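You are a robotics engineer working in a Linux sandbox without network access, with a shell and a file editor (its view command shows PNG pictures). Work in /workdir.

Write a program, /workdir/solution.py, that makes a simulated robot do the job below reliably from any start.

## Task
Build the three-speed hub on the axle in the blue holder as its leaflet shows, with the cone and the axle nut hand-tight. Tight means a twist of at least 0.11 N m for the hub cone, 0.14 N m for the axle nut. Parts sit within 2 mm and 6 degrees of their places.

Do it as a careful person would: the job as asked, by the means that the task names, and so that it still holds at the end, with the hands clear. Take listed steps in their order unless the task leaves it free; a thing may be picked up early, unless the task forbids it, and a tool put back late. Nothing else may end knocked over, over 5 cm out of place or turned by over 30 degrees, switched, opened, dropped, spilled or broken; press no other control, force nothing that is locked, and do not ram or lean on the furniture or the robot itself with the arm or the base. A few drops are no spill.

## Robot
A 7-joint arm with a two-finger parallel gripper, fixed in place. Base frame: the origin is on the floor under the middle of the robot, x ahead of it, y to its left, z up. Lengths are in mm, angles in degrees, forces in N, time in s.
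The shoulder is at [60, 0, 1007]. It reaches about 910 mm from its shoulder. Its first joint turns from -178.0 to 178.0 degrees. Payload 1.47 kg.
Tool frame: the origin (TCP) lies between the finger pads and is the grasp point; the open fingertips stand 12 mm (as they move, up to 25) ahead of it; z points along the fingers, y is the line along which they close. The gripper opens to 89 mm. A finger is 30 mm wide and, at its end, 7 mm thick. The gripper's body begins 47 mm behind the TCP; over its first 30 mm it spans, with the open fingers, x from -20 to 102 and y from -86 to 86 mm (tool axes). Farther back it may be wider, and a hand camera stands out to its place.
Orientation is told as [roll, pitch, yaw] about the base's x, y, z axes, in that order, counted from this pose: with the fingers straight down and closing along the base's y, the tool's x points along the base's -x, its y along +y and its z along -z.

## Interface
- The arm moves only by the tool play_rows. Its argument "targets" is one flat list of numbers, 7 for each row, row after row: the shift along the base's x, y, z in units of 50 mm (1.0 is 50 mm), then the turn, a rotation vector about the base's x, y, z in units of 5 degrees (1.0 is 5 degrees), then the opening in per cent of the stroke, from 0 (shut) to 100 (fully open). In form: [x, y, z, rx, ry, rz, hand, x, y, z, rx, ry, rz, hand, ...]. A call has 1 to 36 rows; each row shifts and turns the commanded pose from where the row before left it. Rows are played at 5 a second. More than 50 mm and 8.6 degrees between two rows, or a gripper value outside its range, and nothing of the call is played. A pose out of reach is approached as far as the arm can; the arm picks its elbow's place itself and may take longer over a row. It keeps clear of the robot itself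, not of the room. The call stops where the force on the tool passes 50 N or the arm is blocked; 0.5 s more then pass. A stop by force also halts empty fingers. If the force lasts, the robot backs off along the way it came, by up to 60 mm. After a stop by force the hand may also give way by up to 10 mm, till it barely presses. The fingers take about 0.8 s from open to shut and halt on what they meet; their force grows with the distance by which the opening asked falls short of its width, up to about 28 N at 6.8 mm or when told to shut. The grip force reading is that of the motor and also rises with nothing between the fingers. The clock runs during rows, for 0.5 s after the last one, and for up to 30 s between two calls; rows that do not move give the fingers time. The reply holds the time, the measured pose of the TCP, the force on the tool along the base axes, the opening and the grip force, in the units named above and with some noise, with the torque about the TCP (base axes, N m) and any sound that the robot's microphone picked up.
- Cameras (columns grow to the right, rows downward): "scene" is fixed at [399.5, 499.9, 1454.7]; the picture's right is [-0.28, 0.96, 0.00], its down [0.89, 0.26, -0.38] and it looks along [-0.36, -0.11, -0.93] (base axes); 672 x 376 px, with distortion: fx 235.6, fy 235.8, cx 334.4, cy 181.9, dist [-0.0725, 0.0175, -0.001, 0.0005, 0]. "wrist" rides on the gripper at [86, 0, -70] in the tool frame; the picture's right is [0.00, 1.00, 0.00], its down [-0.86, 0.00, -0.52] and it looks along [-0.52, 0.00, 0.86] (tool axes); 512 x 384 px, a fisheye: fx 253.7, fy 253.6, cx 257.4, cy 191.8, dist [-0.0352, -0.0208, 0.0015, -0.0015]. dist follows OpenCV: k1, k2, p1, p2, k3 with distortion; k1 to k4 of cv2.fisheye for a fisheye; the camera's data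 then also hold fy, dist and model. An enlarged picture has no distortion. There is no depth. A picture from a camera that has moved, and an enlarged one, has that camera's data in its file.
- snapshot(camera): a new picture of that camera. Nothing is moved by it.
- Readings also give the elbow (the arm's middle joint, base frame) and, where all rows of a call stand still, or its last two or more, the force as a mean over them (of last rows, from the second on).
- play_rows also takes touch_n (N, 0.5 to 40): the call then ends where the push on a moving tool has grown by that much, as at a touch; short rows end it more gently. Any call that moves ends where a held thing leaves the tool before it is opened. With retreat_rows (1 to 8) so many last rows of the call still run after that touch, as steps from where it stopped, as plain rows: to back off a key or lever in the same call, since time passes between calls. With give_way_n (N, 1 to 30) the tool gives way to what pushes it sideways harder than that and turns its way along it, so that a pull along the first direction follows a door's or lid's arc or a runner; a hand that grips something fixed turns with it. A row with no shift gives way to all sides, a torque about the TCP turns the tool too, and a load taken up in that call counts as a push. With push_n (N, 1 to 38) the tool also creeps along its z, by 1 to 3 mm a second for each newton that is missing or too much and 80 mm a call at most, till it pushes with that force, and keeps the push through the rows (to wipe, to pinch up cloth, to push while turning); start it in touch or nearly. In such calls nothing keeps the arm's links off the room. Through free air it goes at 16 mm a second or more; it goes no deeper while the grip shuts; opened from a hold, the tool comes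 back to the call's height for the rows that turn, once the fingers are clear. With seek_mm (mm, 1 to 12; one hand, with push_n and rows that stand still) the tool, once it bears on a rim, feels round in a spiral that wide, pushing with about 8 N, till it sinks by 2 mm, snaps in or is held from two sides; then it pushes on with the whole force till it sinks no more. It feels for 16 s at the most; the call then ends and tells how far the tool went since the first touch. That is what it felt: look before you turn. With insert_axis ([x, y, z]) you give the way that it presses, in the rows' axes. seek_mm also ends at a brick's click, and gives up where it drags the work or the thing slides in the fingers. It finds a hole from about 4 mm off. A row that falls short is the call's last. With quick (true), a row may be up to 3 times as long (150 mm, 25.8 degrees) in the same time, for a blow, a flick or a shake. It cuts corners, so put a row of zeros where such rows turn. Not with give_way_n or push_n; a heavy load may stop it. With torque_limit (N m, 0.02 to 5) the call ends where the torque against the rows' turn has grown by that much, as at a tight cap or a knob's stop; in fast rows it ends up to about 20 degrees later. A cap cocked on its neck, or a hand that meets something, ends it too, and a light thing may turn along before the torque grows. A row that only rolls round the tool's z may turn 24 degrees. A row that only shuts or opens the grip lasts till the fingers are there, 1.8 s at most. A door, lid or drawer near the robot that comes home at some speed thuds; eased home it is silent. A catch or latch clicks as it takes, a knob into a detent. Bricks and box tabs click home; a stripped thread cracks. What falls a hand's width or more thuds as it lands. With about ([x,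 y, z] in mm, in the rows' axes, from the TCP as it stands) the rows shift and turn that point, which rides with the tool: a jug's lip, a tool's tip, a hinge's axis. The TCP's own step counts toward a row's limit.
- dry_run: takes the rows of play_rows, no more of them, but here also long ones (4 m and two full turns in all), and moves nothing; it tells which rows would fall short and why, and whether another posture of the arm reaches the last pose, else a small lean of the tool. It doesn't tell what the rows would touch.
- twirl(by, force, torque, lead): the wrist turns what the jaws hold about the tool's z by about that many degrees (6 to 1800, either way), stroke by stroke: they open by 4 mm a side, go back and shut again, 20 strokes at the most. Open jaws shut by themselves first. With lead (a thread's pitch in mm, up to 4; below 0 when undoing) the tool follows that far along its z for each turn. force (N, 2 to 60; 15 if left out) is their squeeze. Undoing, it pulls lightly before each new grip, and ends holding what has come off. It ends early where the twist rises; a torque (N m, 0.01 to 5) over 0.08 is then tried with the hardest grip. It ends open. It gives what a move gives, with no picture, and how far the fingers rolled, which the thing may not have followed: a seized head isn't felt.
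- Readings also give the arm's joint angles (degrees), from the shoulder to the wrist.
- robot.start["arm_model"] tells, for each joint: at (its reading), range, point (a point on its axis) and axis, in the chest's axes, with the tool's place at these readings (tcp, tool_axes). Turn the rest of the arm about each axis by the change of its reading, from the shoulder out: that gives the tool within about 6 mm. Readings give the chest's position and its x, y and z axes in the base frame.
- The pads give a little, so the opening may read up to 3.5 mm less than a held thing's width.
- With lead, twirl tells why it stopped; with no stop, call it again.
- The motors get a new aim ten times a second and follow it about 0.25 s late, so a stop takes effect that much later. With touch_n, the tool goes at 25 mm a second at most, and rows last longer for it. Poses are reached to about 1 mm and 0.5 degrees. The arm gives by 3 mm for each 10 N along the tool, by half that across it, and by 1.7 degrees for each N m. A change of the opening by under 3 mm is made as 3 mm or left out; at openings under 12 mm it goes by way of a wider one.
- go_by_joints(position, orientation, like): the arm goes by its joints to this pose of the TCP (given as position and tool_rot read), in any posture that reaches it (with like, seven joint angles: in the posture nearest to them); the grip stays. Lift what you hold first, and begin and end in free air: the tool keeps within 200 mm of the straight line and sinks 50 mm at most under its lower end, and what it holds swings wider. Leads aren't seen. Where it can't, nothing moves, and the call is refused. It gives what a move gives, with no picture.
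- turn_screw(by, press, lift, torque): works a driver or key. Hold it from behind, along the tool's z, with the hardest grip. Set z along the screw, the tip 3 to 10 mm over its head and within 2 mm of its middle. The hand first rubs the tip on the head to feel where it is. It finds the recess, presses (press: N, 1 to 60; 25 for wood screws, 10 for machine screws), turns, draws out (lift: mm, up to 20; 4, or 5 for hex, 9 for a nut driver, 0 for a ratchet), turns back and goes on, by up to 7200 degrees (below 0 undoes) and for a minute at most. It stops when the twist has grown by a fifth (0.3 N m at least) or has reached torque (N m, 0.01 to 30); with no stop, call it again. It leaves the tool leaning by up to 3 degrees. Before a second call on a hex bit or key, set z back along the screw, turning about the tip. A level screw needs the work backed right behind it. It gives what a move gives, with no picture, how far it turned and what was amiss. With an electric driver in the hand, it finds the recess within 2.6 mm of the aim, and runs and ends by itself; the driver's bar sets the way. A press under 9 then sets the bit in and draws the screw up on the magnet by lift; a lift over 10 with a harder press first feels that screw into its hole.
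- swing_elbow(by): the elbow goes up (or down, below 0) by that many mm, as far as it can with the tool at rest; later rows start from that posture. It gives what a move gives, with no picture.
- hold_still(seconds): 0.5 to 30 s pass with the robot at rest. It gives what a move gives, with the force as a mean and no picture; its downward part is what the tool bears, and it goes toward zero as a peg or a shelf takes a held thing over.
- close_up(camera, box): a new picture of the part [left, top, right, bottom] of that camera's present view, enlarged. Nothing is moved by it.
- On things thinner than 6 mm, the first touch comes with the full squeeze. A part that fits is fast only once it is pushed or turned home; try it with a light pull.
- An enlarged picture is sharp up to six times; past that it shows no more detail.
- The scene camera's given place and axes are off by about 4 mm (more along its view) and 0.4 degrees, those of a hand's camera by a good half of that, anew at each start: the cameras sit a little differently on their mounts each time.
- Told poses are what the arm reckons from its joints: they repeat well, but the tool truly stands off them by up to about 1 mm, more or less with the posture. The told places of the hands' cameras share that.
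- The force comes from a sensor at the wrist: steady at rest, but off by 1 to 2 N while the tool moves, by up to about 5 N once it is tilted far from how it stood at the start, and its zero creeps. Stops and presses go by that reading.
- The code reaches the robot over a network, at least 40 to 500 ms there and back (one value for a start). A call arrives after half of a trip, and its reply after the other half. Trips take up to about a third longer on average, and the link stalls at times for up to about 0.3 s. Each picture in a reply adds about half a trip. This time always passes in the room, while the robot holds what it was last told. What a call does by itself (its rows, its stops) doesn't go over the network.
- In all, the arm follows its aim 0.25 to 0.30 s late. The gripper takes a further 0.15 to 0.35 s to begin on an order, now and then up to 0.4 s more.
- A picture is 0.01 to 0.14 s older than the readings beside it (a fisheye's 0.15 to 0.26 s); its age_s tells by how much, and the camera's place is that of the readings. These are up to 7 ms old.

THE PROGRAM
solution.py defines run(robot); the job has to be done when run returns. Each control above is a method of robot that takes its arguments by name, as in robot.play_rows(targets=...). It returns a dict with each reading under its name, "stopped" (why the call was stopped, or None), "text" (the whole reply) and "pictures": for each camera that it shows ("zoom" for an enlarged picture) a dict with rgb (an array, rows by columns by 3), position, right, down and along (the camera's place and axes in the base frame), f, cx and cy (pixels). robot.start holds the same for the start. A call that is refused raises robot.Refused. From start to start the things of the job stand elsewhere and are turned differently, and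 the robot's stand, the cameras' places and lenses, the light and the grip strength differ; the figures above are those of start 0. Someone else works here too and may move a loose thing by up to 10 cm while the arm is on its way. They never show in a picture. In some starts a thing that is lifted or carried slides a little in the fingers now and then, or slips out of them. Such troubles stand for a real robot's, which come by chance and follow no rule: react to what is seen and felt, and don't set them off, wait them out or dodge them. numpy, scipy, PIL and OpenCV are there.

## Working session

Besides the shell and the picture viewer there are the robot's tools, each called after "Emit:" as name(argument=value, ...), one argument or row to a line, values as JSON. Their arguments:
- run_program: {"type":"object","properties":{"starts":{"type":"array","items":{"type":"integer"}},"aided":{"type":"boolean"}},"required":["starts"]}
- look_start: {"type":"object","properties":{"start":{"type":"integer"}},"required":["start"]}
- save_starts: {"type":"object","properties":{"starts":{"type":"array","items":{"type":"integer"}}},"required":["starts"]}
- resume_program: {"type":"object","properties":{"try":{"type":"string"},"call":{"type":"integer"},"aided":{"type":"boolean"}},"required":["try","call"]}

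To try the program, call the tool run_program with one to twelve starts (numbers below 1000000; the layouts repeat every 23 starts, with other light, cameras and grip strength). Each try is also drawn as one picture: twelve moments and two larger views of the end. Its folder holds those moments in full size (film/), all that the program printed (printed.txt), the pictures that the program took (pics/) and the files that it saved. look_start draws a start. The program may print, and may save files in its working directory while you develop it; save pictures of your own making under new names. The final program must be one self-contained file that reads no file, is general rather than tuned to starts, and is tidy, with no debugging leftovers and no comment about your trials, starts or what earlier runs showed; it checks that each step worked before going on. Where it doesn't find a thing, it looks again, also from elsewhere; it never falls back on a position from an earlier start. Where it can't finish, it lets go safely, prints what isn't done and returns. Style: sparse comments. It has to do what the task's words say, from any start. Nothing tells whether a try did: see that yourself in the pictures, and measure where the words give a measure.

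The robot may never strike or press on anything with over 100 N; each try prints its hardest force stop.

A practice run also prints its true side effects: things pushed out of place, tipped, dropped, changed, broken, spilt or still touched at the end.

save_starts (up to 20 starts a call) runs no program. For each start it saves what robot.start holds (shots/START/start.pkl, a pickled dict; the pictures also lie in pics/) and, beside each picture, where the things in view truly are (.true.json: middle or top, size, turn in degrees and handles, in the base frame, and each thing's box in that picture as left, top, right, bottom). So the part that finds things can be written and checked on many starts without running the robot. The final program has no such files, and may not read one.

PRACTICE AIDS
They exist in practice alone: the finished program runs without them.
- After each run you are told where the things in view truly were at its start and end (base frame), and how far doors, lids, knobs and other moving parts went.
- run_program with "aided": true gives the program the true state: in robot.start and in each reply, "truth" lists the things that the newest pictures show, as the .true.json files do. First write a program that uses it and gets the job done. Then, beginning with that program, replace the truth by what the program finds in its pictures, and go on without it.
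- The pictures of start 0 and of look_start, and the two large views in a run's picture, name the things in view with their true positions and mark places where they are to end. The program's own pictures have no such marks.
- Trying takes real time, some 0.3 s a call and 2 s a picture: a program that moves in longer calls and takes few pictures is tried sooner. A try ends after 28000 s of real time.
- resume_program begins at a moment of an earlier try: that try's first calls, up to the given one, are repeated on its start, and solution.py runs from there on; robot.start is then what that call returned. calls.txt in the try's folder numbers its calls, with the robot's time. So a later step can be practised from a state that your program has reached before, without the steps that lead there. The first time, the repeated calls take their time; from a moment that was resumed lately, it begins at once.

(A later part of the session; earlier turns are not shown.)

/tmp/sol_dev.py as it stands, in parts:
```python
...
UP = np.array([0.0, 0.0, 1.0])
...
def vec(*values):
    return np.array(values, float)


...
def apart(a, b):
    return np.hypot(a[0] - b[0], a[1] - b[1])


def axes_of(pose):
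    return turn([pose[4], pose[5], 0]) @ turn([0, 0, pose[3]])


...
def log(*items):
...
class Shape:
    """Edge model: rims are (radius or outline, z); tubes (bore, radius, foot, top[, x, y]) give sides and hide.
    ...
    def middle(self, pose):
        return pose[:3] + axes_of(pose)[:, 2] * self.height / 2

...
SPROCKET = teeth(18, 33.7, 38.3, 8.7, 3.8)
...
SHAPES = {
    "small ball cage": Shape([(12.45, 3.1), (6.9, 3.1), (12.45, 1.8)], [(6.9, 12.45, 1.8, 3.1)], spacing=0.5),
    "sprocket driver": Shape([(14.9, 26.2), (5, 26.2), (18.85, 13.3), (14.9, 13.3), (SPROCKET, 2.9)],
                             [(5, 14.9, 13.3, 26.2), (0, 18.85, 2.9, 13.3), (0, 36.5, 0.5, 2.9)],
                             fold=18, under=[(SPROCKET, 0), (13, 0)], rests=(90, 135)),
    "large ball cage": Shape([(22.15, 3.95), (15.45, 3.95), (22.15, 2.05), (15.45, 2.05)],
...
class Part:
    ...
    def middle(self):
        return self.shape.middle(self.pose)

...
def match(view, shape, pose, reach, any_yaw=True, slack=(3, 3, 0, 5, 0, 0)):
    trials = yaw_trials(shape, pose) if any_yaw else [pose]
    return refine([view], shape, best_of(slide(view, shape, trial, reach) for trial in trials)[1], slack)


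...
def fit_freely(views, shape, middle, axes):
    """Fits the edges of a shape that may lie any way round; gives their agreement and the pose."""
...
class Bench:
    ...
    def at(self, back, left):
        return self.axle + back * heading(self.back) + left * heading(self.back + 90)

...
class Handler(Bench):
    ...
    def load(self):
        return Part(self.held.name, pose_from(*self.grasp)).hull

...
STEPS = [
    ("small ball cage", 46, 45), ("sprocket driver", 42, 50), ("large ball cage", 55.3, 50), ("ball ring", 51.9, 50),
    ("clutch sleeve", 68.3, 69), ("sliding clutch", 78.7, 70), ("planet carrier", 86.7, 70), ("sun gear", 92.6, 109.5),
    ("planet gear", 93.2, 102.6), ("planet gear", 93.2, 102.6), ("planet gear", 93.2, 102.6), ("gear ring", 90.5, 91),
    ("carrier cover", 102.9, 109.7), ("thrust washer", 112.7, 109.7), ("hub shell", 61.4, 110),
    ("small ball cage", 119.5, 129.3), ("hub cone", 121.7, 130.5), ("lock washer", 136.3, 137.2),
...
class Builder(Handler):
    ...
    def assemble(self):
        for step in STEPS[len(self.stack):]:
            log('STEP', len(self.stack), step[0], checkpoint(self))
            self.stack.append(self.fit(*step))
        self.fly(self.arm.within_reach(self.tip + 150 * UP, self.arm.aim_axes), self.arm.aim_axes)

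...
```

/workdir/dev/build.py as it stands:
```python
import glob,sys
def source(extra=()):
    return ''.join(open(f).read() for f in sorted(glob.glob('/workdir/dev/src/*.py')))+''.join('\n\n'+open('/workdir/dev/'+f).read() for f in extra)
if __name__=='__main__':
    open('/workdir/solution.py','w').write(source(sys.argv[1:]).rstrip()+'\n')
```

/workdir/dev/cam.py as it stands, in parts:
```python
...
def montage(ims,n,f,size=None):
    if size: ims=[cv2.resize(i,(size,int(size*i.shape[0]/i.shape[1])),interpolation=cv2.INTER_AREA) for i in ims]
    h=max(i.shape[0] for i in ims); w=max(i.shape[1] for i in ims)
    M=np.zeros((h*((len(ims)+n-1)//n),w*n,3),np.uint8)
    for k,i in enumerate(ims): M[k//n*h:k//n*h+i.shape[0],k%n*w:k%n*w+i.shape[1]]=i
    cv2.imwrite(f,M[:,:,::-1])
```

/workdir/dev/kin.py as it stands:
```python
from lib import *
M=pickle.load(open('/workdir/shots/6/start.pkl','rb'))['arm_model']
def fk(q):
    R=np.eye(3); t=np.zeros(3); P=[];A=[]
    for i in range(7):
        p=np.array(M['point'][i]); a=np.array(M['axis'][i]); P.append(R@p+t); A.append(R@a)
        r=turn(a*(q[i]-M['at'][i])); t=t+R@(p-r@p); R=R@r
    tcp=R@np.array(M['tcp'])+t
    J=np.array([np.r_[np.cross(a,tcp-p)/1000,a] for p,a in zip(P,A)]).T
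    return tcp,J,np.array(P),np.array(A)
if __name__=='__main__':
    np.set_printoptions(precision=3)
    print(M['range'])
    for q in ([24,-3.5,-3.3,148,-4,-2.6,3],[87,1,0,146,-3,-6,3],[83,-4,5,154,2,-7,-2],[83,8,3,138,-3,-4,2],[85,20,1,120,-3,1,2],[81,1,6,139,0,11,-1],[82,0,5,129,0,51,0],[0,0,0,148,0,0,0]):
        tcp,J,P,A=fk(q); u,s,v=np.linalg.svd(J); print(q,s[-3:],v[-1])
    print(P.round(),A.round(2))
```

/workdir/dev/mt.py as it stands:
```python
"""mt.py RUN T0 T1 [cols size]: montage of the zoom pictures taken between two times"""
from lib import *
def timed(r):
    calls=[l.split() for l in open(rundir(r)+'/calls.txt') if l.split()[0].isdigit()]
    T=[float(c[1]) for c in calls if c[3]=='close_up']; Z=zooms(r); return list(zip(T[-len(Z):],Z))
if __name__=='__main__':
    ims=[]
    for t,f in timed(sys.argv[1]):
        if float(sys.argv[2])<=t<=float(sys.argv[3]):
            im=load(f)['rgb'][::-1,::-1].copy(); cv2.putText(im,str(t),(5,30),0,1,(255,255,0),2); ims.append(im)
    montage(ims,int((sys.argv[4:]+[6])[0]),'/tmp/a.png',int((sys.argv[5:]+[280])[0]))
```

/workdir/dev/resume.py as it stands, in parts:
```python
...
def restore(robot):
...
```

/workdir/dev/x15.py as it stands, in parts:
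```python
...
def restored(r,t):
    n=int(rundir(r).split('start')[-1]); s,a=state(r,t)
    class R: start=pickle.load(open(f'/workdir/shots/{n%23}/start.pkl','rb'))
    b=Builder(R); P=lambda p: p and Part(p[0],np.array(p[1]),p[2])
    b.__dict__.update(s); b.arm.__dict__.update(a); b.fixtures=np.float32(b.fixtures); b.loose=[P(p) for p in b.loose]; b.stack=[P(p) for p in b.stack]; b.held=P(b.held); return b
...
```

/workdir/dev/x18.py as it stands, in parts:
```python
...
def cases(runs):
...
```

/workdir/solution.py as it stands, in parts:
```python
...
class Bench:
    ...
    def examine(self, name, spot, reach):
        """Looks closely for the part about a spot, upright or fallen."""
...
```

View /tmp/a.png

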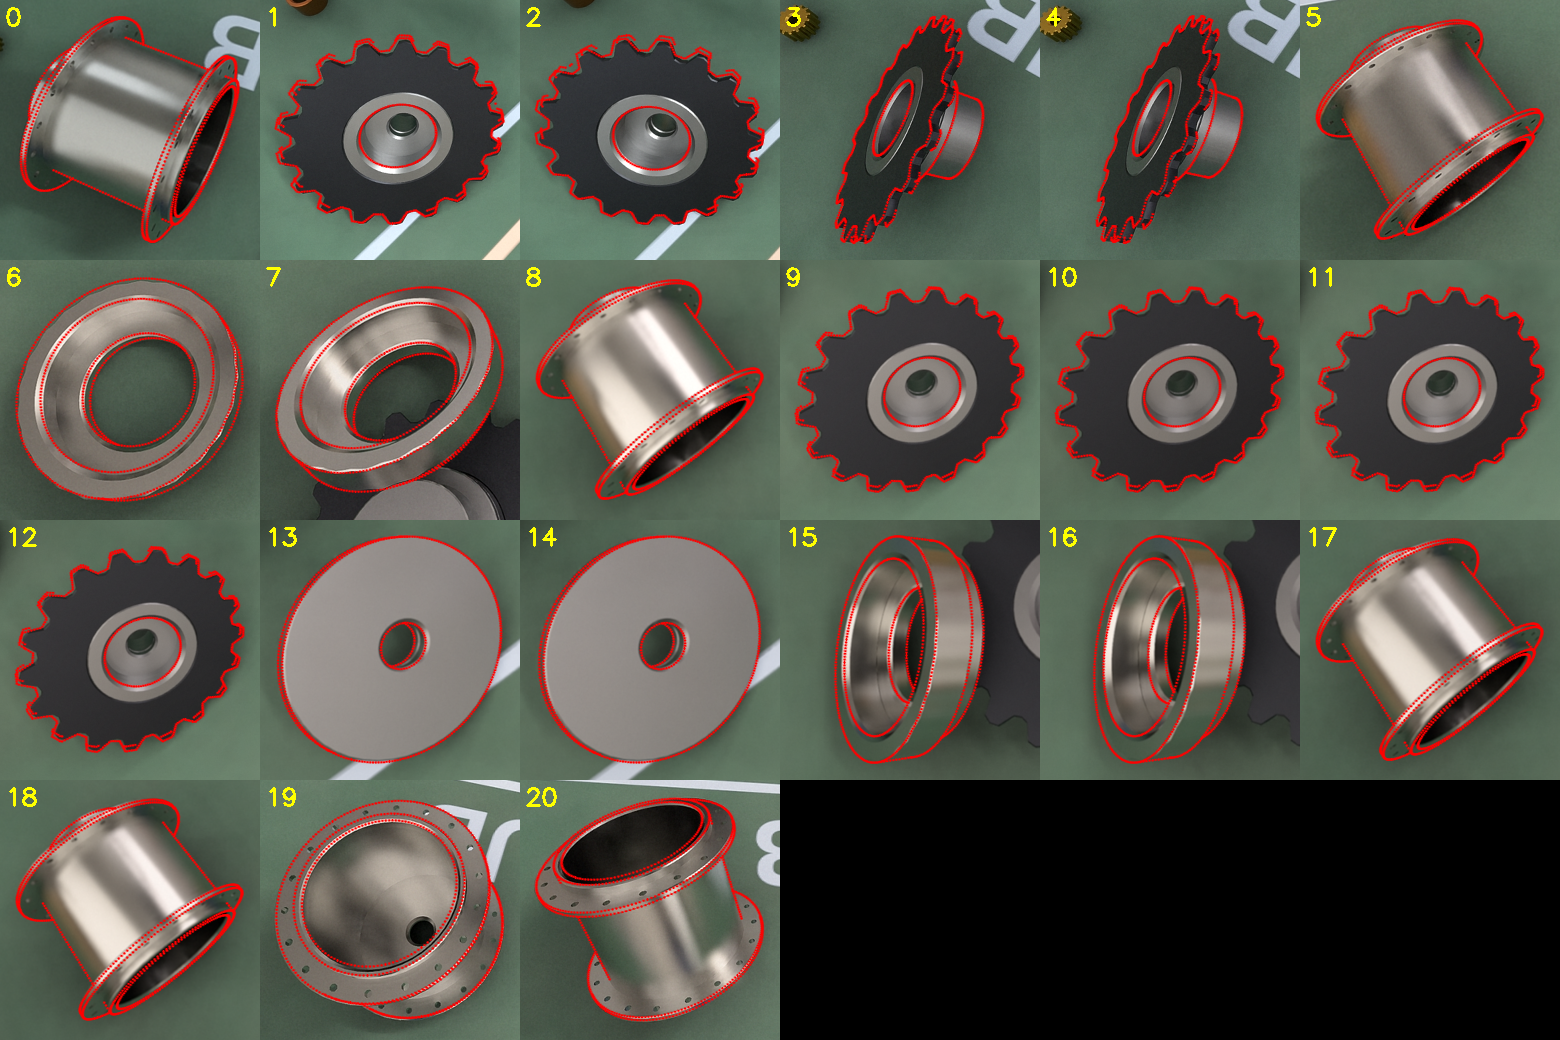

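```bash
cd /workdir/dev; cat m2.sh; sed -n 1,60p mock.py | cut -c1-220
```

```text
(python3 mock2.py $(seq 0 11) > /tmp/o1 2>&1 &  python3 mock2.py $(seq 12 22) > /tmp/o2 2>&1; wait); cat /tmp/o1 /tmp/o2 | tr -d "'" | cut -c1-330
"""Offline smoke test: ideal arm, perception stubbed. python3 mock.py RUN [odd]"""
from lib import *
import sol_dev as S, os
os.chdir('/tmp')
r=sys.argv[1]; n=int(rundir(r).split('start')[-1]); st=pickle.load(open(f'/workdir/shots/{n%23}/start.pkl','rb')); Z=zooms(r)
class R:
    class Refused(Exception): pass
    def __init__(s):
        s.start=st; s.at=np.array(st['position'],float); s.ax=hand_axes(180); s.w=88.; s.t=0; s.calls=0; s.tw=0; s.b=None; s.low=99
        v=View(st['pictures']['wrist']); s.cp=(v.eye-s.at)@s.ax; s.cf=s.ax.T@v.axes; s.pic=load(Z[8])
    def rep(s,stop=None):
        s.calls+=1
        return {'position':s.at.tolist(),'tool_rot':Rotation.from_matrix(s.ax@hand_axes(180).T).as_euler('xyz',degrees=True),'force':[0,0,0],'ft_torque':[0,0,s.tw],'grip_width':s.w,'grip_force':0,'joint angles':[0]*7,'st
    def play_rows(s,targets,**o):
        rows=np.reshape(targets,(-1,7)); assert len(rows)<=36 and np.isfinite(rows).all()
        for x in rows:
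            assert np.linalg.norm(x[:3])<=1 and np.linalg.norm(x[3:6])<=1.72
            s.at=s.at+50*x[:3]; s.ax=turn(5*x[3:6])@s.ax; s.t+=.2; w=x[6]*.888
            if s.b and not s.b.arm.reaches(s.at,s.ax,0): print('unreachable',s.name,s.at,s.b.arm.stretch(s.at,s.ax),s.b.arm.wrist_angle(s.at,s.ax))
        s.t+=.7; s.w=max(w,s.pw) if w<s.pw-8 else w; s.tw=(s.tw+.03)*(w<s.pw-8)
        return s.rep('torque' if 'torque_limit' in o else None)
    def close_up(s,camera,box):
        A=s.ax@s.cf; return {'pictures':{'zoom':dict(s.pic,position=s.at+s.ax@s.cp,right=A[:,0],down=A[:,1],along=A[:,2])}}
    def snapshot(s,camera): return st
rb=R(); rb.pw=0; b=Builder(rb); s,a=state(r); P=lambda p: p and Part(p[0],np.array(p[1]),p[2])
b.__dict__.update(s); b.fixtures=np.float32(b.fixtures); b.loose=[P(p) for p in b.loose]; b.stack=[]; rb.b=b; rb.name=''
real=S.match; S.match=lambda v,sh,p,*a:(0.7,np.array(p,float)); S.checkpoint=lambda b:0; S.right_way_up=lambda *a:True
pk=Handler.pick
def pick(self,part,*w): rb.pw=grip_width(part); rb.name=part.name; return pk(self,part,*w)
Handler.pick=pick
S.paints0=S.paints; S.paints=lambda *a:{k:np.ones_like(v) for k,v in S.paints0(*a).items()}
if len(sys.argv)>2:
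    rng=np.random.default_rng(int(sys.argv[2]))
    for p in b.loose:
        if p.name in ON_PEGS or p.name in('large ball cage','hub shell'): continue
        p.pose=p.shape.centred(p.middle,turn((rng.choice([90,180]) if p.name=='hub cone' else 180 if not p.shape.reversible else 90 if p.shape.radius<12 else 20)*heading(rng.uniform(0,360)))); p.pose=raised(p.pose,b.leve
    sd=Handler.set_down
    def set_down(self):
        rb.part=self.held; t=lean_of(self.held.pose); l=np.degrees(np.arcsin(self.arm.axes[2,0])); sd(self); print(' ',rb.part.name,'tilt %.0f -> %.0f lean %.0f -> %.0f'%(t,lean_of(rb.part.pose),l,np.degrees(np.arcsin(se
    def search(self,name,near):
        p=rb.part; t=lean_of(p.pose); t=min(t,180-t) if p.shape.reversible else t
        t2=0 if t<(78 if p.shape.radius>12 else 35 if name=='hub cone' else 55) else 90 if p.shape.radius<12 and t<115 else 180
        p.pose=p.shape.centred(p.middle,turn(t2*heading(bearing(p.pose[4:])))); p.pose=raised(p.pose,b.level-p.hull[:,2].min()); return p
    Handler.set_down=set_down; Handler.search=search
t0=time.time(); b.assemble(); print('ok',rb.calls,'calls',round(rb.t),'s sim',round(time.time()-t0),'s cpu')
```

```bash
cd /workdir/dev; sed -i "s/return {'position':s.at.tolist(),/return {'text':'','position':s.at.tolist(),/" mock.py mock2.py; python3 build.py; timeout 200 python3 mock.py 036_start24 | tail -3; timeout 540 bash m2.sh | cut -c1-150
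cat > t_96.py <<'EOF'
def run(robot):
    b = restore(robot); arm = b.arm
    arm.aim, arm.aim_axes, arm.opening = arm.at.copy(), arm.axes.copy(), arm.width
    b.stack = [Part(n, np.r_[b.axle + s * UP, 0, 0, 0]) for n, s, _ in STEPS[:14]]
    b.loose = [p for p in b.loose if p.name in ("hub cone", "lock washer", "axle nut") or apart(p.pose, vec(77, 521, 0)) < 9]
    try:
        b.assemble(); print('done')
    except Trouble as t: print('Stopped', t)
EOF
python3 resume.py 050_start96 67 t_96.py
```

```text
The hub cone stands a twist of 0.16 N m.
The axle nut stands a twist of 0.22 N m.
ok 340 calls 705 s sim 14 s cpu
0 19 ok 720 driver:30 ring:12 clutch:24 gear:12 {}
1 19 ok 702 carrier:24 gear:-6 cone:18 {}
2 19 ok 744 gear:24 gear:12 ring:6 shell:24 cone:18 {}
3 19 ok 695 driver:6 clutch:24 carrier:24 {}
4 19 ok 729 driver:24 gear:6 ring:18 cover:30 {}
5 19 ok 663 carrier:48 {}
6 19 ok 663 clutch:12 {}
7 19 ok 727 ring:36 carrier:42 gear:24 cover:6 {}
8 19 ok 691 sleeve:30 carrier:6 {}
9 19 ok 710 carrier:30 gear:18 nut:-18 {}
10 19 ok 688 sleeve:6 gear:18 {}
11 19 ok 701 cage:36 carrier:6 nut:-12 {}
12 19 ok 698 carrier:30 gear:30 cone:24 {}
13 19 ok 740 gear:60 driver:6 ring:0 carrier:30 nut:30 {}
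14 19 ok 701 sleeve:24 carrier:30 cone:-6 {}
15 19 ok 668 nut:42 {}
16 19 ok 701 sleeve:54 cone:-18 {}
17 19 ok 680 driver:18 carrier:42 {}
18 19 ok 736 gear:6 gear:36 cover:6 shell:12 {}
19 19 ok 671 driver:6 {}
20 19 ok 672 cage:0 {}
21 19 ok 679 sleeve:24 carrier:12 {}
22 19 ok 687 gear:24 nut:6 {}
050_start96 ['32', '67.1', 's', 'play_rows'] 67.1
```

Emit:
resume_program(
  try="049_start96",
  call=453,
)

```text
start 96: the program ran to its end; ended at 1707 s after 261 calls; force stops 0; side effects: none; picture: runs/052_start96/film.png
truly, at the start (base frame, mm): small ball cage middle [45.0, 554.0, 761.0], turned -46.0 degrees; sprocket driver middle [239.0, 766.0, 753.0], turned 48.0 degrees; large ball cage middle [113.0, 720.0, 743.0], turned 104.0 degrees; ball ring middle [384.0, 352.0, 747.0], turned -158.0 degrees; clutch sleeve middle [323.0, 270.0, 745.0], turned -44.0 degrees; sliding clutch middle [231.0, 550.0, 744.0], turned -9.0 degrees; planet carrier middle [207.0, 654.0, 751.0], turned 53.0 degrees; sun gear middle [97.0, 655.0, 744.0], turned 72.0 degrees; planet gear middle [429.0, 525.0, 744.0], turned -112.0 degrees; planet gear middle [513.0, 209.0, 744.0], turned 151.0 degrees; planet gear middle [269.0, 583.0, 744.0], turned 78.0 degrees; gear ring middle [300.0, 420.0, 746.0], turned -175.0 degrees; carrier cover middle [682.0, 415.0, 745.0], turned -73.0 degrees; thrust washer middle [109.0, 488.0, 760.0], turned -46.0 degrees; hub shell middle [480.0, 429.0, 774.0], turned -85.0 degrees; small ball cage middle [77.0, 521.0, 761.0], turned -46.0 degrees
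truly, at the end (base frame, mm): sprocket driver middle [357.0, 477.0, 795.0], turned 31.0 degrees; hub shell middle [356.0, 478.0, 835.0], turned -68.0 degrees; small ball cage middle [357.0, 477.0, 862.0], turned -74.0 degrees; lock washer middle [357.0, 477.0, 878.0], turned 54.0 degrees; hub cone middle [357.0, 477.0, 869.0], turned 33.0 degrees; axle nut middle [357.0, 477.0, 883.0], turned 63.0 degrees; hub leaflet middle [531.0, 637.0, 873.0], turned -46.0 degrees; long peg board middle [93.0, 504.0, 751.0], turned -46.0 degrees
The hub cone stands a twist of 0.16 N m.
The axle nut stands a twist of 0.22 N m.
done
```

```bash
cd /workdir/dev; cat > tl.sh <<'EOF'
for d in ../runs/$1*; do echo == ${d##*/}; grep -E "${2:-STEP|LET GO|SETBACK|examine|fly failed|set down|shut|TROUBLE|SHORT|BUMP}" $d/log.txt | sed -E 's/([0-9]{2})\.[0-9]+/\1/g; s/([0-9]\.[0-9])[0-9]/\1/g' | cut -c1-${3:-110} | awk '/examine.*None/{c++; if(c>2) next} !/examine.*None/{c=0} {print}'; done
EOF
ls ../runs | tail -1; bash tl.sh 052 | head -40; cp solution_049.py ../solution.py
```

```text
052_start96
== 052_start96
STEP 14 hub shell t=1034
examine [521 518 795] None
examine [282 363 795] [282 362 808 -129 76 -162]
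shut 57 25 [-0.4 -1.0 2.3] 0.4 [31 -0.3 5.5] t 1106
set down [320 318 797] -113 -36 [0.2 -0.3 0.4] [62 68 -28 57 -158 -94 165]
SHORT [320 317 833] [320 318 879] [54 61 -9 59 -173 -94 175] -151 : row 5 (row 5: joint 5, 6, 7 at its end (1 
examine [315 314 795] [336 338 776 1.5 69 -55]
shut 57 25 [0.7 -0.9 0.8] 0.3 [25 -0.2 23] t 1157
set down [332 331 794] -76 -36 [0.0 -0.0 0.8] [54 35 -5 98 2 83 -2]
examine [350 349 795] [352 350 740 0.0 0.0 0.0]
shut 35 26 [0.9 0.3 3.0] 0.5 [-0.0 -0.0 82] t 1189
STEP 15 small ball cage t=1220
shut 24 26 [0.5 -0.2 0.7] 0.6 [0.4 -0.1 22] t 1233
STEP 16 hub cone t=1260
shut 22 26 [0.5 -0.3 0.8] 0.6 [-0.7 -0.2 29] t 1272
STEP 17 lock washer t=1417
shut 19 25 [0.6 -0.5 0.6] 0.5 [-0.0 -0.1 21] t 1430
STEP 18 axle nut t=1450
shut 16 25 [0.5 -0.4 0.9] 0.5 [-0.3 -0.1 26] t 1463
```

```bash
cd /workdir/dev; python3 build.py t_drop3.py; python3 final.py /tmp/fin.py
```

```text
1836 lines
```

Emit:
run_program(
  starts=[96,95,98,90],
)

```text
start 96: the program ran to its end; ended at 510 s after 157 calls; force stops 0; side effects: none; picture: runs/053_start96/film.png
truly, at the start (base frame, mm): small ball cage middle [45.0, 554.0, 761.0], turned -46.0 degrees; sprocket driver middle [239.0, 766.0, 753.0], turned 48.0 degrees; large ball cage middle [113.0, 720.0, 743.0], turned 104.0 degrees; ball ring middle [384.0, 352.0, 747.0], turned -158.0 degrees; clutch sleeve middle [323.0, 270.0, 745.0], turned -44.0 degrees; sliding clutch middle [231.0, 550.0, 744.0], turned -9.0 degrees; planet carrier middle [207.0, 654.0, 751.0], turned 53.0 degrees; sun gear middle [97.0, 655.0, 744.0], turned 72.0 degrees; planet gear middle [429.0, 525.0, 744.0], turned -112.0 degrees; planet gear middle [513.0, 209.0, 744.0], turned 151.0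 degrees; planet gear middle [269.0, 583.0, 744.0], turned 78.0 degrees; gear ring middle [300.0, 420.0, 746.0], turned -175.0 degrees; carrier cover middle [682.0, 415.0, 745.0], turned -73.0 degrees; thrust washer middle [109.0, 488.0, 760.0], turned -46.0 degrees; hub shell middle [480.0, 429.0, 774.0], turned -85.0 degrees; small ball cage middle [77.0, 521.0, 761.0], turned -46.0 degrees
truly, at the end (base frame, mm): small ball cage middle [45.0, 554.0, 761.0], turned -46.0 degrees; large ball cage middle [113.0, 720.0, 743.0], turned 104.0 degrees; sliding clutch middle [231.0, 550.0, 744.0], turned -9.0 degrees; planet carrier middle [207.0, 654.0, 751.0], turned 53.0 degrees; sun gear middle [97.0, 655.0, 744.0], turned 72.0 degrees; planet gear middle [429.0, 525.0, 744.0], turned -112.0 degrees; planet gear middle [269.0, 583.0, 744.0], turned 78.0 degrees; gear ring middle [300.0, 420.0, 746.0], turned -175.0 degrees; thrust washer middle [109.0, 488.0, 760.0], turned -46.0 degrees; hub shell middle [502.0, 362.0, 774.0], turned 167.0 degrees; small ball cage middle [77.0, 521.0, 761.0], turned -46.0 degrees; lock washer middle [141.0, 455.0, 760.0], turned -46.0 degrees; hub cone middle [204.0, 406.0, 747.0], turned 46.0 degrees; axle nut middle [599.0, 351.0, 744.0], turned 42.0 degrees; pedal dust cap middle [-25.0, 704.0, 756.0], turned -45.0 degrees; race cup middle [25.0, 781.0, 745.0], turned -45.0 degrees
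hub shell ok 2; sprocket driver True TROUBLE the sprocket driver was not found;

start 95: the program ran to its end; ended at 816 s after 356 calls; force stops 0; side effects: none; picture: runs/053_start95/film.png
truly, at the start (base frame, mm): small ball cage middle [442.0, 428.0, 761.0], turned -92.0 degrees; sprocket driver middle [560.0, 537.0, 753.0], turned -176.0 degrees; large ball cage middle [487.0, 217.0, 743.0], turned 39.0 degrees; ball ring middle [617.0, 320.0, 747.0], turned 108.0 degrees; clutch sleeve middle [548.0, 386.0, 745.0], turned 175.0 degrees; sliding clutch middle [702.0, 375.0, 744.0], turned -112.0 degrees; planet carrier middle [693.0, 453.0, 751.0], turned 1.0 degrees; sun gear middle [506.0, 383.0, 744.0], turned 22.0 degrees; planet gear middle [446.0, 26.0, 744.0], turned 152.0 degrees; planet gear middle [380.0, 240.0, 744.0], turned 3.0 degrees; planet gear middle [529.0, -18.0, 744.0], turned -179.0 degrees; gear ring middle [600.0, 58.0, 746.0], turned -39.0 degrees; carrier cover middle [695.0, 225.0, 745.0], turned -67.0 degrees; thrust washer middle [439.0, 336.0, 760.0], turned -92.0 degrees; hub shell middle [453.0, 100.0, 774.0], turned -25.0 degrees; small ball cage middle [440.0, 382.0, 761.0], turned -92.0 degrees
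truly, at the end (base frame, mm): small ball cage middle [442.0, 428.0, 761.0], turned -92.0 degrees; sprocket driver middle [448.0, -78.0, 753.0], turned -111.0 degrees; large ball cage middle [487.0, 217.0, 743.0], turned 39.0 degrees; ball ring middle [679.0, -80.0, 748.0], turned 120.0 degrees; clutch sleeve middle [548.0, 386.0, 745.0], turned 175.0 degrees; sliding clutch middle [702.0, 375.0, 744.0], turned -112.0 degrees; planet carrier middle [548.0, 483.0, 751.0], turned 103.0 degrees; sun gear middle [506.0, 383.0, 744.0], turned 22.0 degrees; planet gear middle [446.0, 26.0, 744.0], turned 152.0 degrees; planet gear middle [380.0, 240.0, 744.0], turned 3.0 degrees; planet gear middle [529.0, -18.0, 744.0], turned -179.0 degrees; gear ring middle [600.0, 58.0, 746.0], turned -39.0 degrees; carrier cover middle [695.0, 225.0, 745.0], turned -67.0 degrees; thrust washer middle [439.0, 336.0, 760.0], turned -92.0 degrees; hub shell middle [432.0, 128.0, 774.0], turned 132.0 degrees; small ball cage middle [440.0, 382.0, 761.0], turned -92.0 degrees
hub shell ok 1; sprocket driver ok 2; planet carrier ok 1; ball ring True TROUBLE the ball ring cannot be stood upright within reach;

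start 98: the program ran to its end; ended at 737 s after 334 calls; force stops 0; side effects: none; picture: runs/053_start98/film.png
truly, at the start (base frame, mm): small ball cage middle [362.0, 403.0, 761.0], turned -94.0 degrees; sprocket driver middle [494.0, 493.0, 753.0], turned 12.0 degrees; large ball cage middle [386.0, 193.0, 743.0], turned -82.0 degrees; ball ring middle [539.0, 315.0, 747.0], turned 139.0 degrees; clutch sleeve middle [483.0, 54.0, 745.0], turned 73.0 degrees; sliding clutch middle [636.0, 466.0, 744.0], turned -93.0 degrees; planet carrier middle [385.0, 478.0, 751.0], turned 64.0 degrees; sun gear middle [619.0, 271.0, 744.0], turned -4.0 degrees; planet gear middle [465.0, 121.0, 744.0], turned -59.0 degrees; planet gear middle [459.0, 219.0, 744.0], turned -132.0 degrees; planet gear middle [332.0, 104.0, 744.0], turned -125.0 degrees; gear ring middle [468.0, -28.0, 746.0], turned 75.0 degrees; carrier cover middle [408.0, 103.0, 745.0], turned -130.0 degrees; thrust washer middle [355.0, 311.0, 760.0], turned -94.0 degrees; hub shell middle [576.0, -72.0, 774.0], turned -136.0 degrees; small ball cage middle [358.0, 357.0, 761.0], turned -94.0 degrees
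truly, at the end (base frame, mm): small ball cage middle [362.0, 403.0, 761.0], turned -94.0 degrees; sprocket driver middle [479.0, 417.0, 753.0], turned 168.0 degrees; large ball cage middle [386.0, 193.0, 743.0], turned -82.0 degrees; ball ring middle [544.0, 348.0, 748.0], turned -76.0 degrees; clutch sleeve middle [483.0, 54.0, 745.0], turned 73.0 degrees; sliding clutch middle [636.0, 466.0, 744.0], turned -93.0 degrees; planet carrier middle [416.0, 514.0, 751.0], turned -73.0 degrees; sun gear middle [619.0, 271.0, 744.0], turned -4.0 degrees; planet gear middle [465.0, 121.0, 744.0], turned -59.0 degrees; planet gear middle [459.0, 219.0, 744.0], turned -132.0 degrees; gear ring middle [468.0, -28.0, 746.0], turned 75.0 degrees; carrier cover middle [408.0, 103.0, 745.0], turned -130.0 degrees; thrust washer middle [355.0, 311.0, 760.0], turned -94.0 degrees; hub shell middle [576.0, 33.0, 774.0], turned 56.0 degrees; small ball cage middle [358.0, 357.0, 761.0], turned -94.0 degrees; lock washer middle [351.0, 265.0, 760.0], turned -94.0 degrees
hub shell ok 1; sprocket driver ok 1; planet carrier ok 1; ball ring True TROUBLE the ball ring cannot be stood upright within reach;

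start 90: the program ran to its end; ended at 957 s after 341 calls; force stops 0; side effects: none; picture: runs/053_start90/film.png
truly, at the start (base frame, mm): small ball cage middle [590.0, 94.0, 761.0], turned -117.0 degrees; sprocket driver middle [479.0, -124.0, 753.0], turned -135.0 degrees; large ball cage middle [773.0, -103.0, 743.0], turned 68.0 degrees; ball ring middle [643.0, -81.0, 747.0], turned 105.0 degrees; sliding clutch middle [744.0, 68.0, 744.0], turned -12.0 degrees; planet carrier middle [797.0, -13.0, 751.0], turned 18.0 degrees; planet gear middle [408.0, -167.0, 744.0], turned 174.0 degrees; planet gear middle [441.0, -210.0, 744.0], turned 2.0 degrees; planet gear middle [380.0, -200.0, 744.0], turned -105.0 degrees; gear ring middle [340.0, -137.0, 746.0], turned 52.0 degrees; carrier cover middle [571.0, -306.0, 745.0], turned 126.0 degrees; thrust washer middle [548.0, 12.0, 760.0], turned -117.0 degrees; hub shell middle [472.0, -390.0, 774.0], turned -54.0 degrees; small ball cage middle [569.0, 53.0, 761.0], turned -117.0 degrees; hub cone middle [433.0, -37.0, 747.0], turned 94.0 degrees; axle nut middle [354.0, -323.0, 744.0], turned 97.0 degrees
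truly, at the end (base frame, mm): small ball cage middle [590.0, 94.0, 761.0], turned -117.0 degrees; sprocket driver middle [695.0, 173.0, 753.0], turned -2.0 degrees; large ball cage middle [773.0, -103.0, 743.0], turned 68.0 degrees; ball ring middle [628.0, -73.0, 748.0], turned 166.0 degrees; sliding clutch middle [646.0, 59.0, 744.0], turned 2.0 degrees; planet carrier middle [481.0, -109.0, 751.0], turned -16.0 degrees; sun gear middle [679.0, -141.0, 744.0], turned -93.0 degrees; planet gear middle [408.0, -167.0, 744.0], turned 174.0 degrees; planet gear middle [441.0, -210.0, 744.0], turned 2.0 degrees; planet gear middle [380.0, -200.0, 744.0], turned -105.0 degrees; gear ring middle [340.0, -137.0, 746.0], turned 52.0 degrees; carrier cover middle [571.0, -306.0, 745.0], turned 126.0 degrees; thrust washer middle [548.0, 12.0, 760.0], turned -117.0 degrees; hub shell middle [467.0, -348.0, 774.0], turned 132.0 degrees; small ball cage middle [569.0, 53.0, 761.0], turned -117.0 degrees; lock washer middle [528.0, -29.0, 760.0], turned -117.0 degrees
hub shell ok 1; sprocket driver ok 1; planet carrier ok 1; ball ring True TROUBLE the ball ring cannot be stood upright within reach;
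```

```bash
cd /workdir/dev; cp solution_049.py ../solution.py; bash tl.sh 053 'SETBACK [^l]|fly failed|TROUBLE|SHORT|BUMP' 125 | head -50
```

```text
== 053_start90
TROUBLE the ball ring cannot be stood upright within reach
== 053_start95
BUMP stopped in row 18: the arm was blocked (forearm on something outside); the commanded pose is now the measured one [541 4
fly failed None [537 451 794] [539 450 790] [-21 78 61 112 -34 -6.1 -51]
SETBACK the arm does not get to its aim [-223 102 380] 29 None t=207
TROUBLE the ball ring cannot be stood upright within reach
== 053_start96
SETBACK the part slipped from the fingers [112 -86 110] 24 stopped in row 6: the held thing left the tool; the commanded pose
TROUBLE the sprocket driver was not found
== 053_start98
TROUBLE the ball ring cannot be stood upright within reach
```

```bash
cd /workdir/dev; bash tl.sh 053_start98 'set down|examine' 90 | tail -4; bash tl.sh 053_start96 'examine|SETBACK' 90 | tail -4; python3 - <<'EOF'
from x15 import *
import glob
from kin import fk
q=[-21,78,61,112,-34,-6.1,-51]; _,_,P,_=fk(q); print((P[3:]+vec(0,0,1007)).round())
T=[(t,f) for t,f in timed('053_start96') if t>230]
ims=[cv2.imread(f)[:,130:-130,::-1].copy() for f in sorted(glob.glob('/workdir/runs/053_start96/film/*'))[-4:-1]]
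l=[x for x in open('/workdir/runs/053_start96/log.txt') if 'SETBACK' in x][-1]; t0=float(l.split('t=')[-1])
ims+=[load(f)['rgb'][::-1,::-1].copy() for t,f in T if t>t0][:5]
montage(ims,4,'/tmp/a.png',300)
EOF
```

```text
examine [561 351 752] [561 351 755 -39 169 -60]
set down [455 285 770] 144 67 [-0.4 0.5 -0.2] [-3 27 22 141 125 51 -174]
examine [483 345 752] [483 345 755 153 -40 -175]
set down [497 309 768] 150 67 [0.4 0.3 3.0] [53 54 -18 138 0 -77 16]
examine [500 402 795] [504 433 776 -0.2 88 -15]
SETBACK let go t=278
examine [403 222 743] None
examine [127 377 743] None
[[ 349.  -62. 1043.]
 [ 439.  229.  867.]
 [ 439.  229.  867.]
 [ 513.  327.  863.]]
```

View /tmp/a.png

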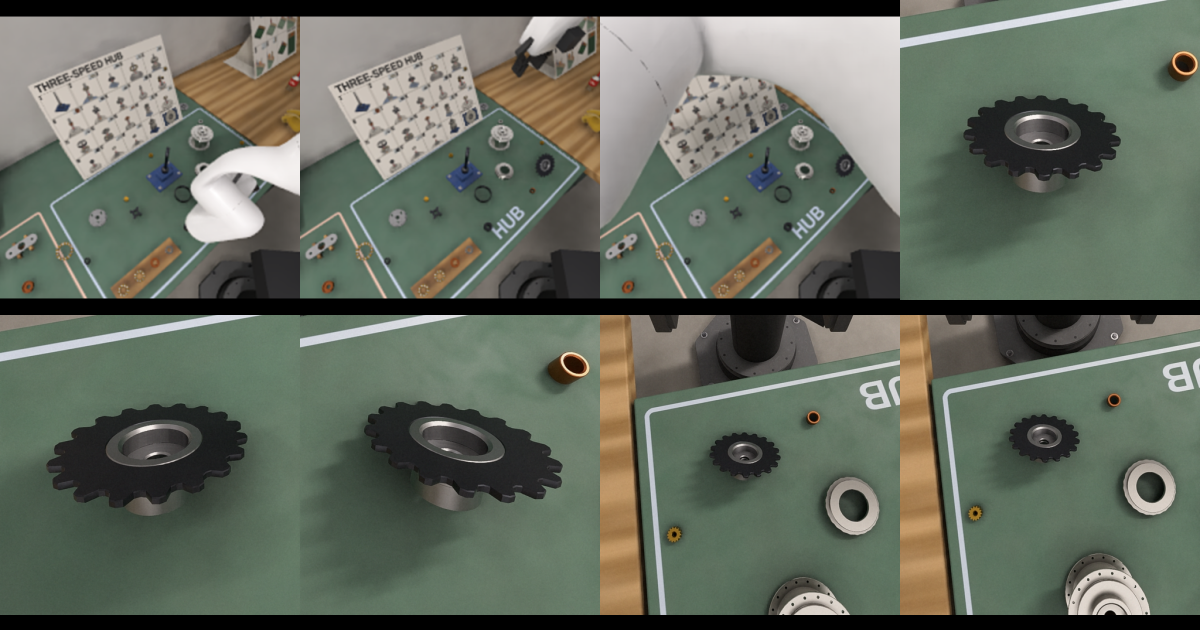

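```bash
cd /workdir/dev; sed -n '/t=278/,$p' ../runs/053_start96/log.txt | grep -m12 fallen | sed -E 's/([0-9]{2})\.[0-9]+/\1/g' | sort -k2 -r | head -4; python3 - <<'EOF'
from x15 import *
import glob,re
from kin import fk
np.set_printoptions(precision=2,suppress=True)
b=restored('053_start95',207); print(b.arm.hand_length,[(p.name,p.pose[:2].round()) for p in b.loose if p.name=='hub shell'])
def show(tag,q):
    _,_,P,A=fk(q); P=P+vec(0,0,267); print(tag,q,'wrist',P[5].round(),'axis6 z %.2f'%A[5][2],'elbow z %d'%P[3][2],'axis5',A[4])
show('BUMP',[-21,78,61,112,-34,-6,-51])
seen=0
for f in sorted(glob.glob('/workdir/runs/05[03]_start*/log.txt')):
    for l in open(f):
        m=re.match(r'set down \[.*?\] \S+ (\S+) \[\S+ \S+ (\S+)\] \[(.*?)\]',l)
        if m and float(m[1])>60:
            q=list(map(int,m[3].split()))
            if fk(q)[2][5][2]+267<135 and seen<12: show(m[1]+' '+m[2],q); seen+=1
EOF
```

```text
  fallen 0.20 0.79 0.90 [402 227 768 22 -62 116]
  fallen 0.20 0.78 0.90 [403 227 768 -117 -62 116]
  fallen 0.07 0.38 0.75 [405 228 779 -3.56 -35 79]
  fallen 0.04 0.46 0.53 [401 227 774 -175 2.09 174]
246.80259999999998 [('hub shell', array([432., 130.]))]
BUMP [-21, 78, 61, 112, -34, -6, -51] wrist [439. 229. 127.] axis6 z 0.70 elbow z 302 axis5 [ 0.04  0.85 -0.52]
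67.57 0.00 [-76, 88, 67, 126, 0, -22, -95] wrist [434. -71. 126.] axis6 z 0.92 elbow z 256 axis5 [ 0.58  0.74 -0.34]
67.57 -0.61 [66, 87, -68, 117, -1, -19, 92] wrist [480.  47. 131.] axis6 z -0.92 elbow z 262 axis5 [ 0.58 -0.73 -0.36]
67.57 0.19 [-73, 89, 69, 121, 7, -20, -100] wrist [459. -72. 132.] axis6 z 0.91 elbow z 253 axis5 [ 0.62  0.72 -0.32]
66.23 0.15 [-19, 85, 63, 111, -10, -17, -77] wrist [420. 253. 107.] axis6 z 0.89 elbow z 268 axis5 [-0.03  0.89 -0.45]
67.57 -1.40 [59, 74, -49, 126, 42, -29, 44] wrist [414.  40.  73.] axis6 z -0.64 elbow z 314 axis5 [ 0.31 -0.67 -0.67]
67.57 -2.07 [66, 82, -59, 130, 21, -24, 72] wrist [409.  16.  99.] axis6 z -0.87 elbow z 280 axis5 [ 0.36 -0.8  -0.48]
67.57 -1.40 [66, 83, -60, 130, 19, -24, 74] wrist [411.  12. 102.] axis6 z -0.89 elbow z 276 axis5 [ 0.37 -0.81 -0.46]
67.57 -0.37 [-88, 87, 66, 134, -2, -25, -93] wrist [ 386. -107.  130.] axis6 z 0.92 elbow z 260 axis5 [ 0.63  0.7  -0.33]
65.72 0.71 [89, 74, -53, 136, -1, -73, 57] wrist [339. 149.  94.] axis6 z -0.76 elbow z 317 axis5 [ 0.54 -0.59 -0.6 ]
67.57 -0.82 [34, 52, 0, 138, 0, -78, 0] wrist [292. 157.  55.] axis6 z -0.00 elbow z 405 axis5 [-0.14 -0.1  -0.98]
67.57 5.95 [17, 54, 18, 136, 0, -75, -16] wrist [292. 183.  60.] axis6 z 0.25 elbow z 398 axis5 [-0.25  0.15 -0.96]
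67.57 -1.12 [-47, 74, 50, 148, -36, -33, -63] wrist [293.  87.  94.] axis6 z 0.82 elbow z 315 axis5 [-0.19  0.8  -0.56]
```

```bash
cd /workdir/dev; cat > x26.py <<'EOF'
from x18 import *
C=[c for c in cases(['053_start96','050_start95','050_start90','050_start98']) if c[3]=='sprocket driver']
C=[C[0]]+[c for c in C if c[5] is not None][:3]; P=[vec(402.5,227.5,768.5,22,-62,116)]+[c[5] for c in C[1:]]
old=SHAPES['sprocket driver']; P=[fit_freely(c[6],old,old.middle(p),axes_of(p))[1] for c,p in zip(C,P)]
for under in ([(SPROCKET,0),(13,0)],[(SPROCKET,0),(14.4,0),(18.85,0)],[(SPROCKET,0),(14.4,0),(13,1.4),(18.85,0)],[(SPROCKET,0.4),(14.4,0),(13,1.4),(18.85,0)],[(SPROCKET,0),(14,0),(13,1),(18.85,0)]):
    sh=Shape([(14.9,26.2),(5,26.2),(18.85,13.3),(14.9,13.3),(SPROCKET,2.9)],old.tubes,fold=18,under=under)
    print([(r,z) if np.isscalar(r) else z for r,z in under],[round(float(fit_freely(c[6],sh,sh.middle(p),axes_of(p))[0]),2) for c,p in zip(C,P)])
EOF
python3 x26.py; grep BUMP ../runs/053_start95/log.txt | sed 's/.*one//'; grep -n "^OVER" src/*.py
```

```text
[0, (13, 0)] [0.26, 0.37, 0.38, 0.37]
[0, (14.4, 0), (18.85, 0)] [0.3, 0.42, 0.47, 0.44]
[0, (14.4, 0), (13, 1.4), (18.85, 0)] [0.3, 0.42, 0.47, 0.44]
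[0.4, (14.4, 0), (13, 1.4), (18.85, 0)] [0.31, 0.44, 0.47, 0.47]
[0, (14, 0), (13, 1), (18.85, 0)] [0.3, 0.41, 0.43, 0.41]
 [541.80 452.70 799.70]
src/00_head.py:14:OVER = np.diag([1.0, -1.0, -1.0])
```

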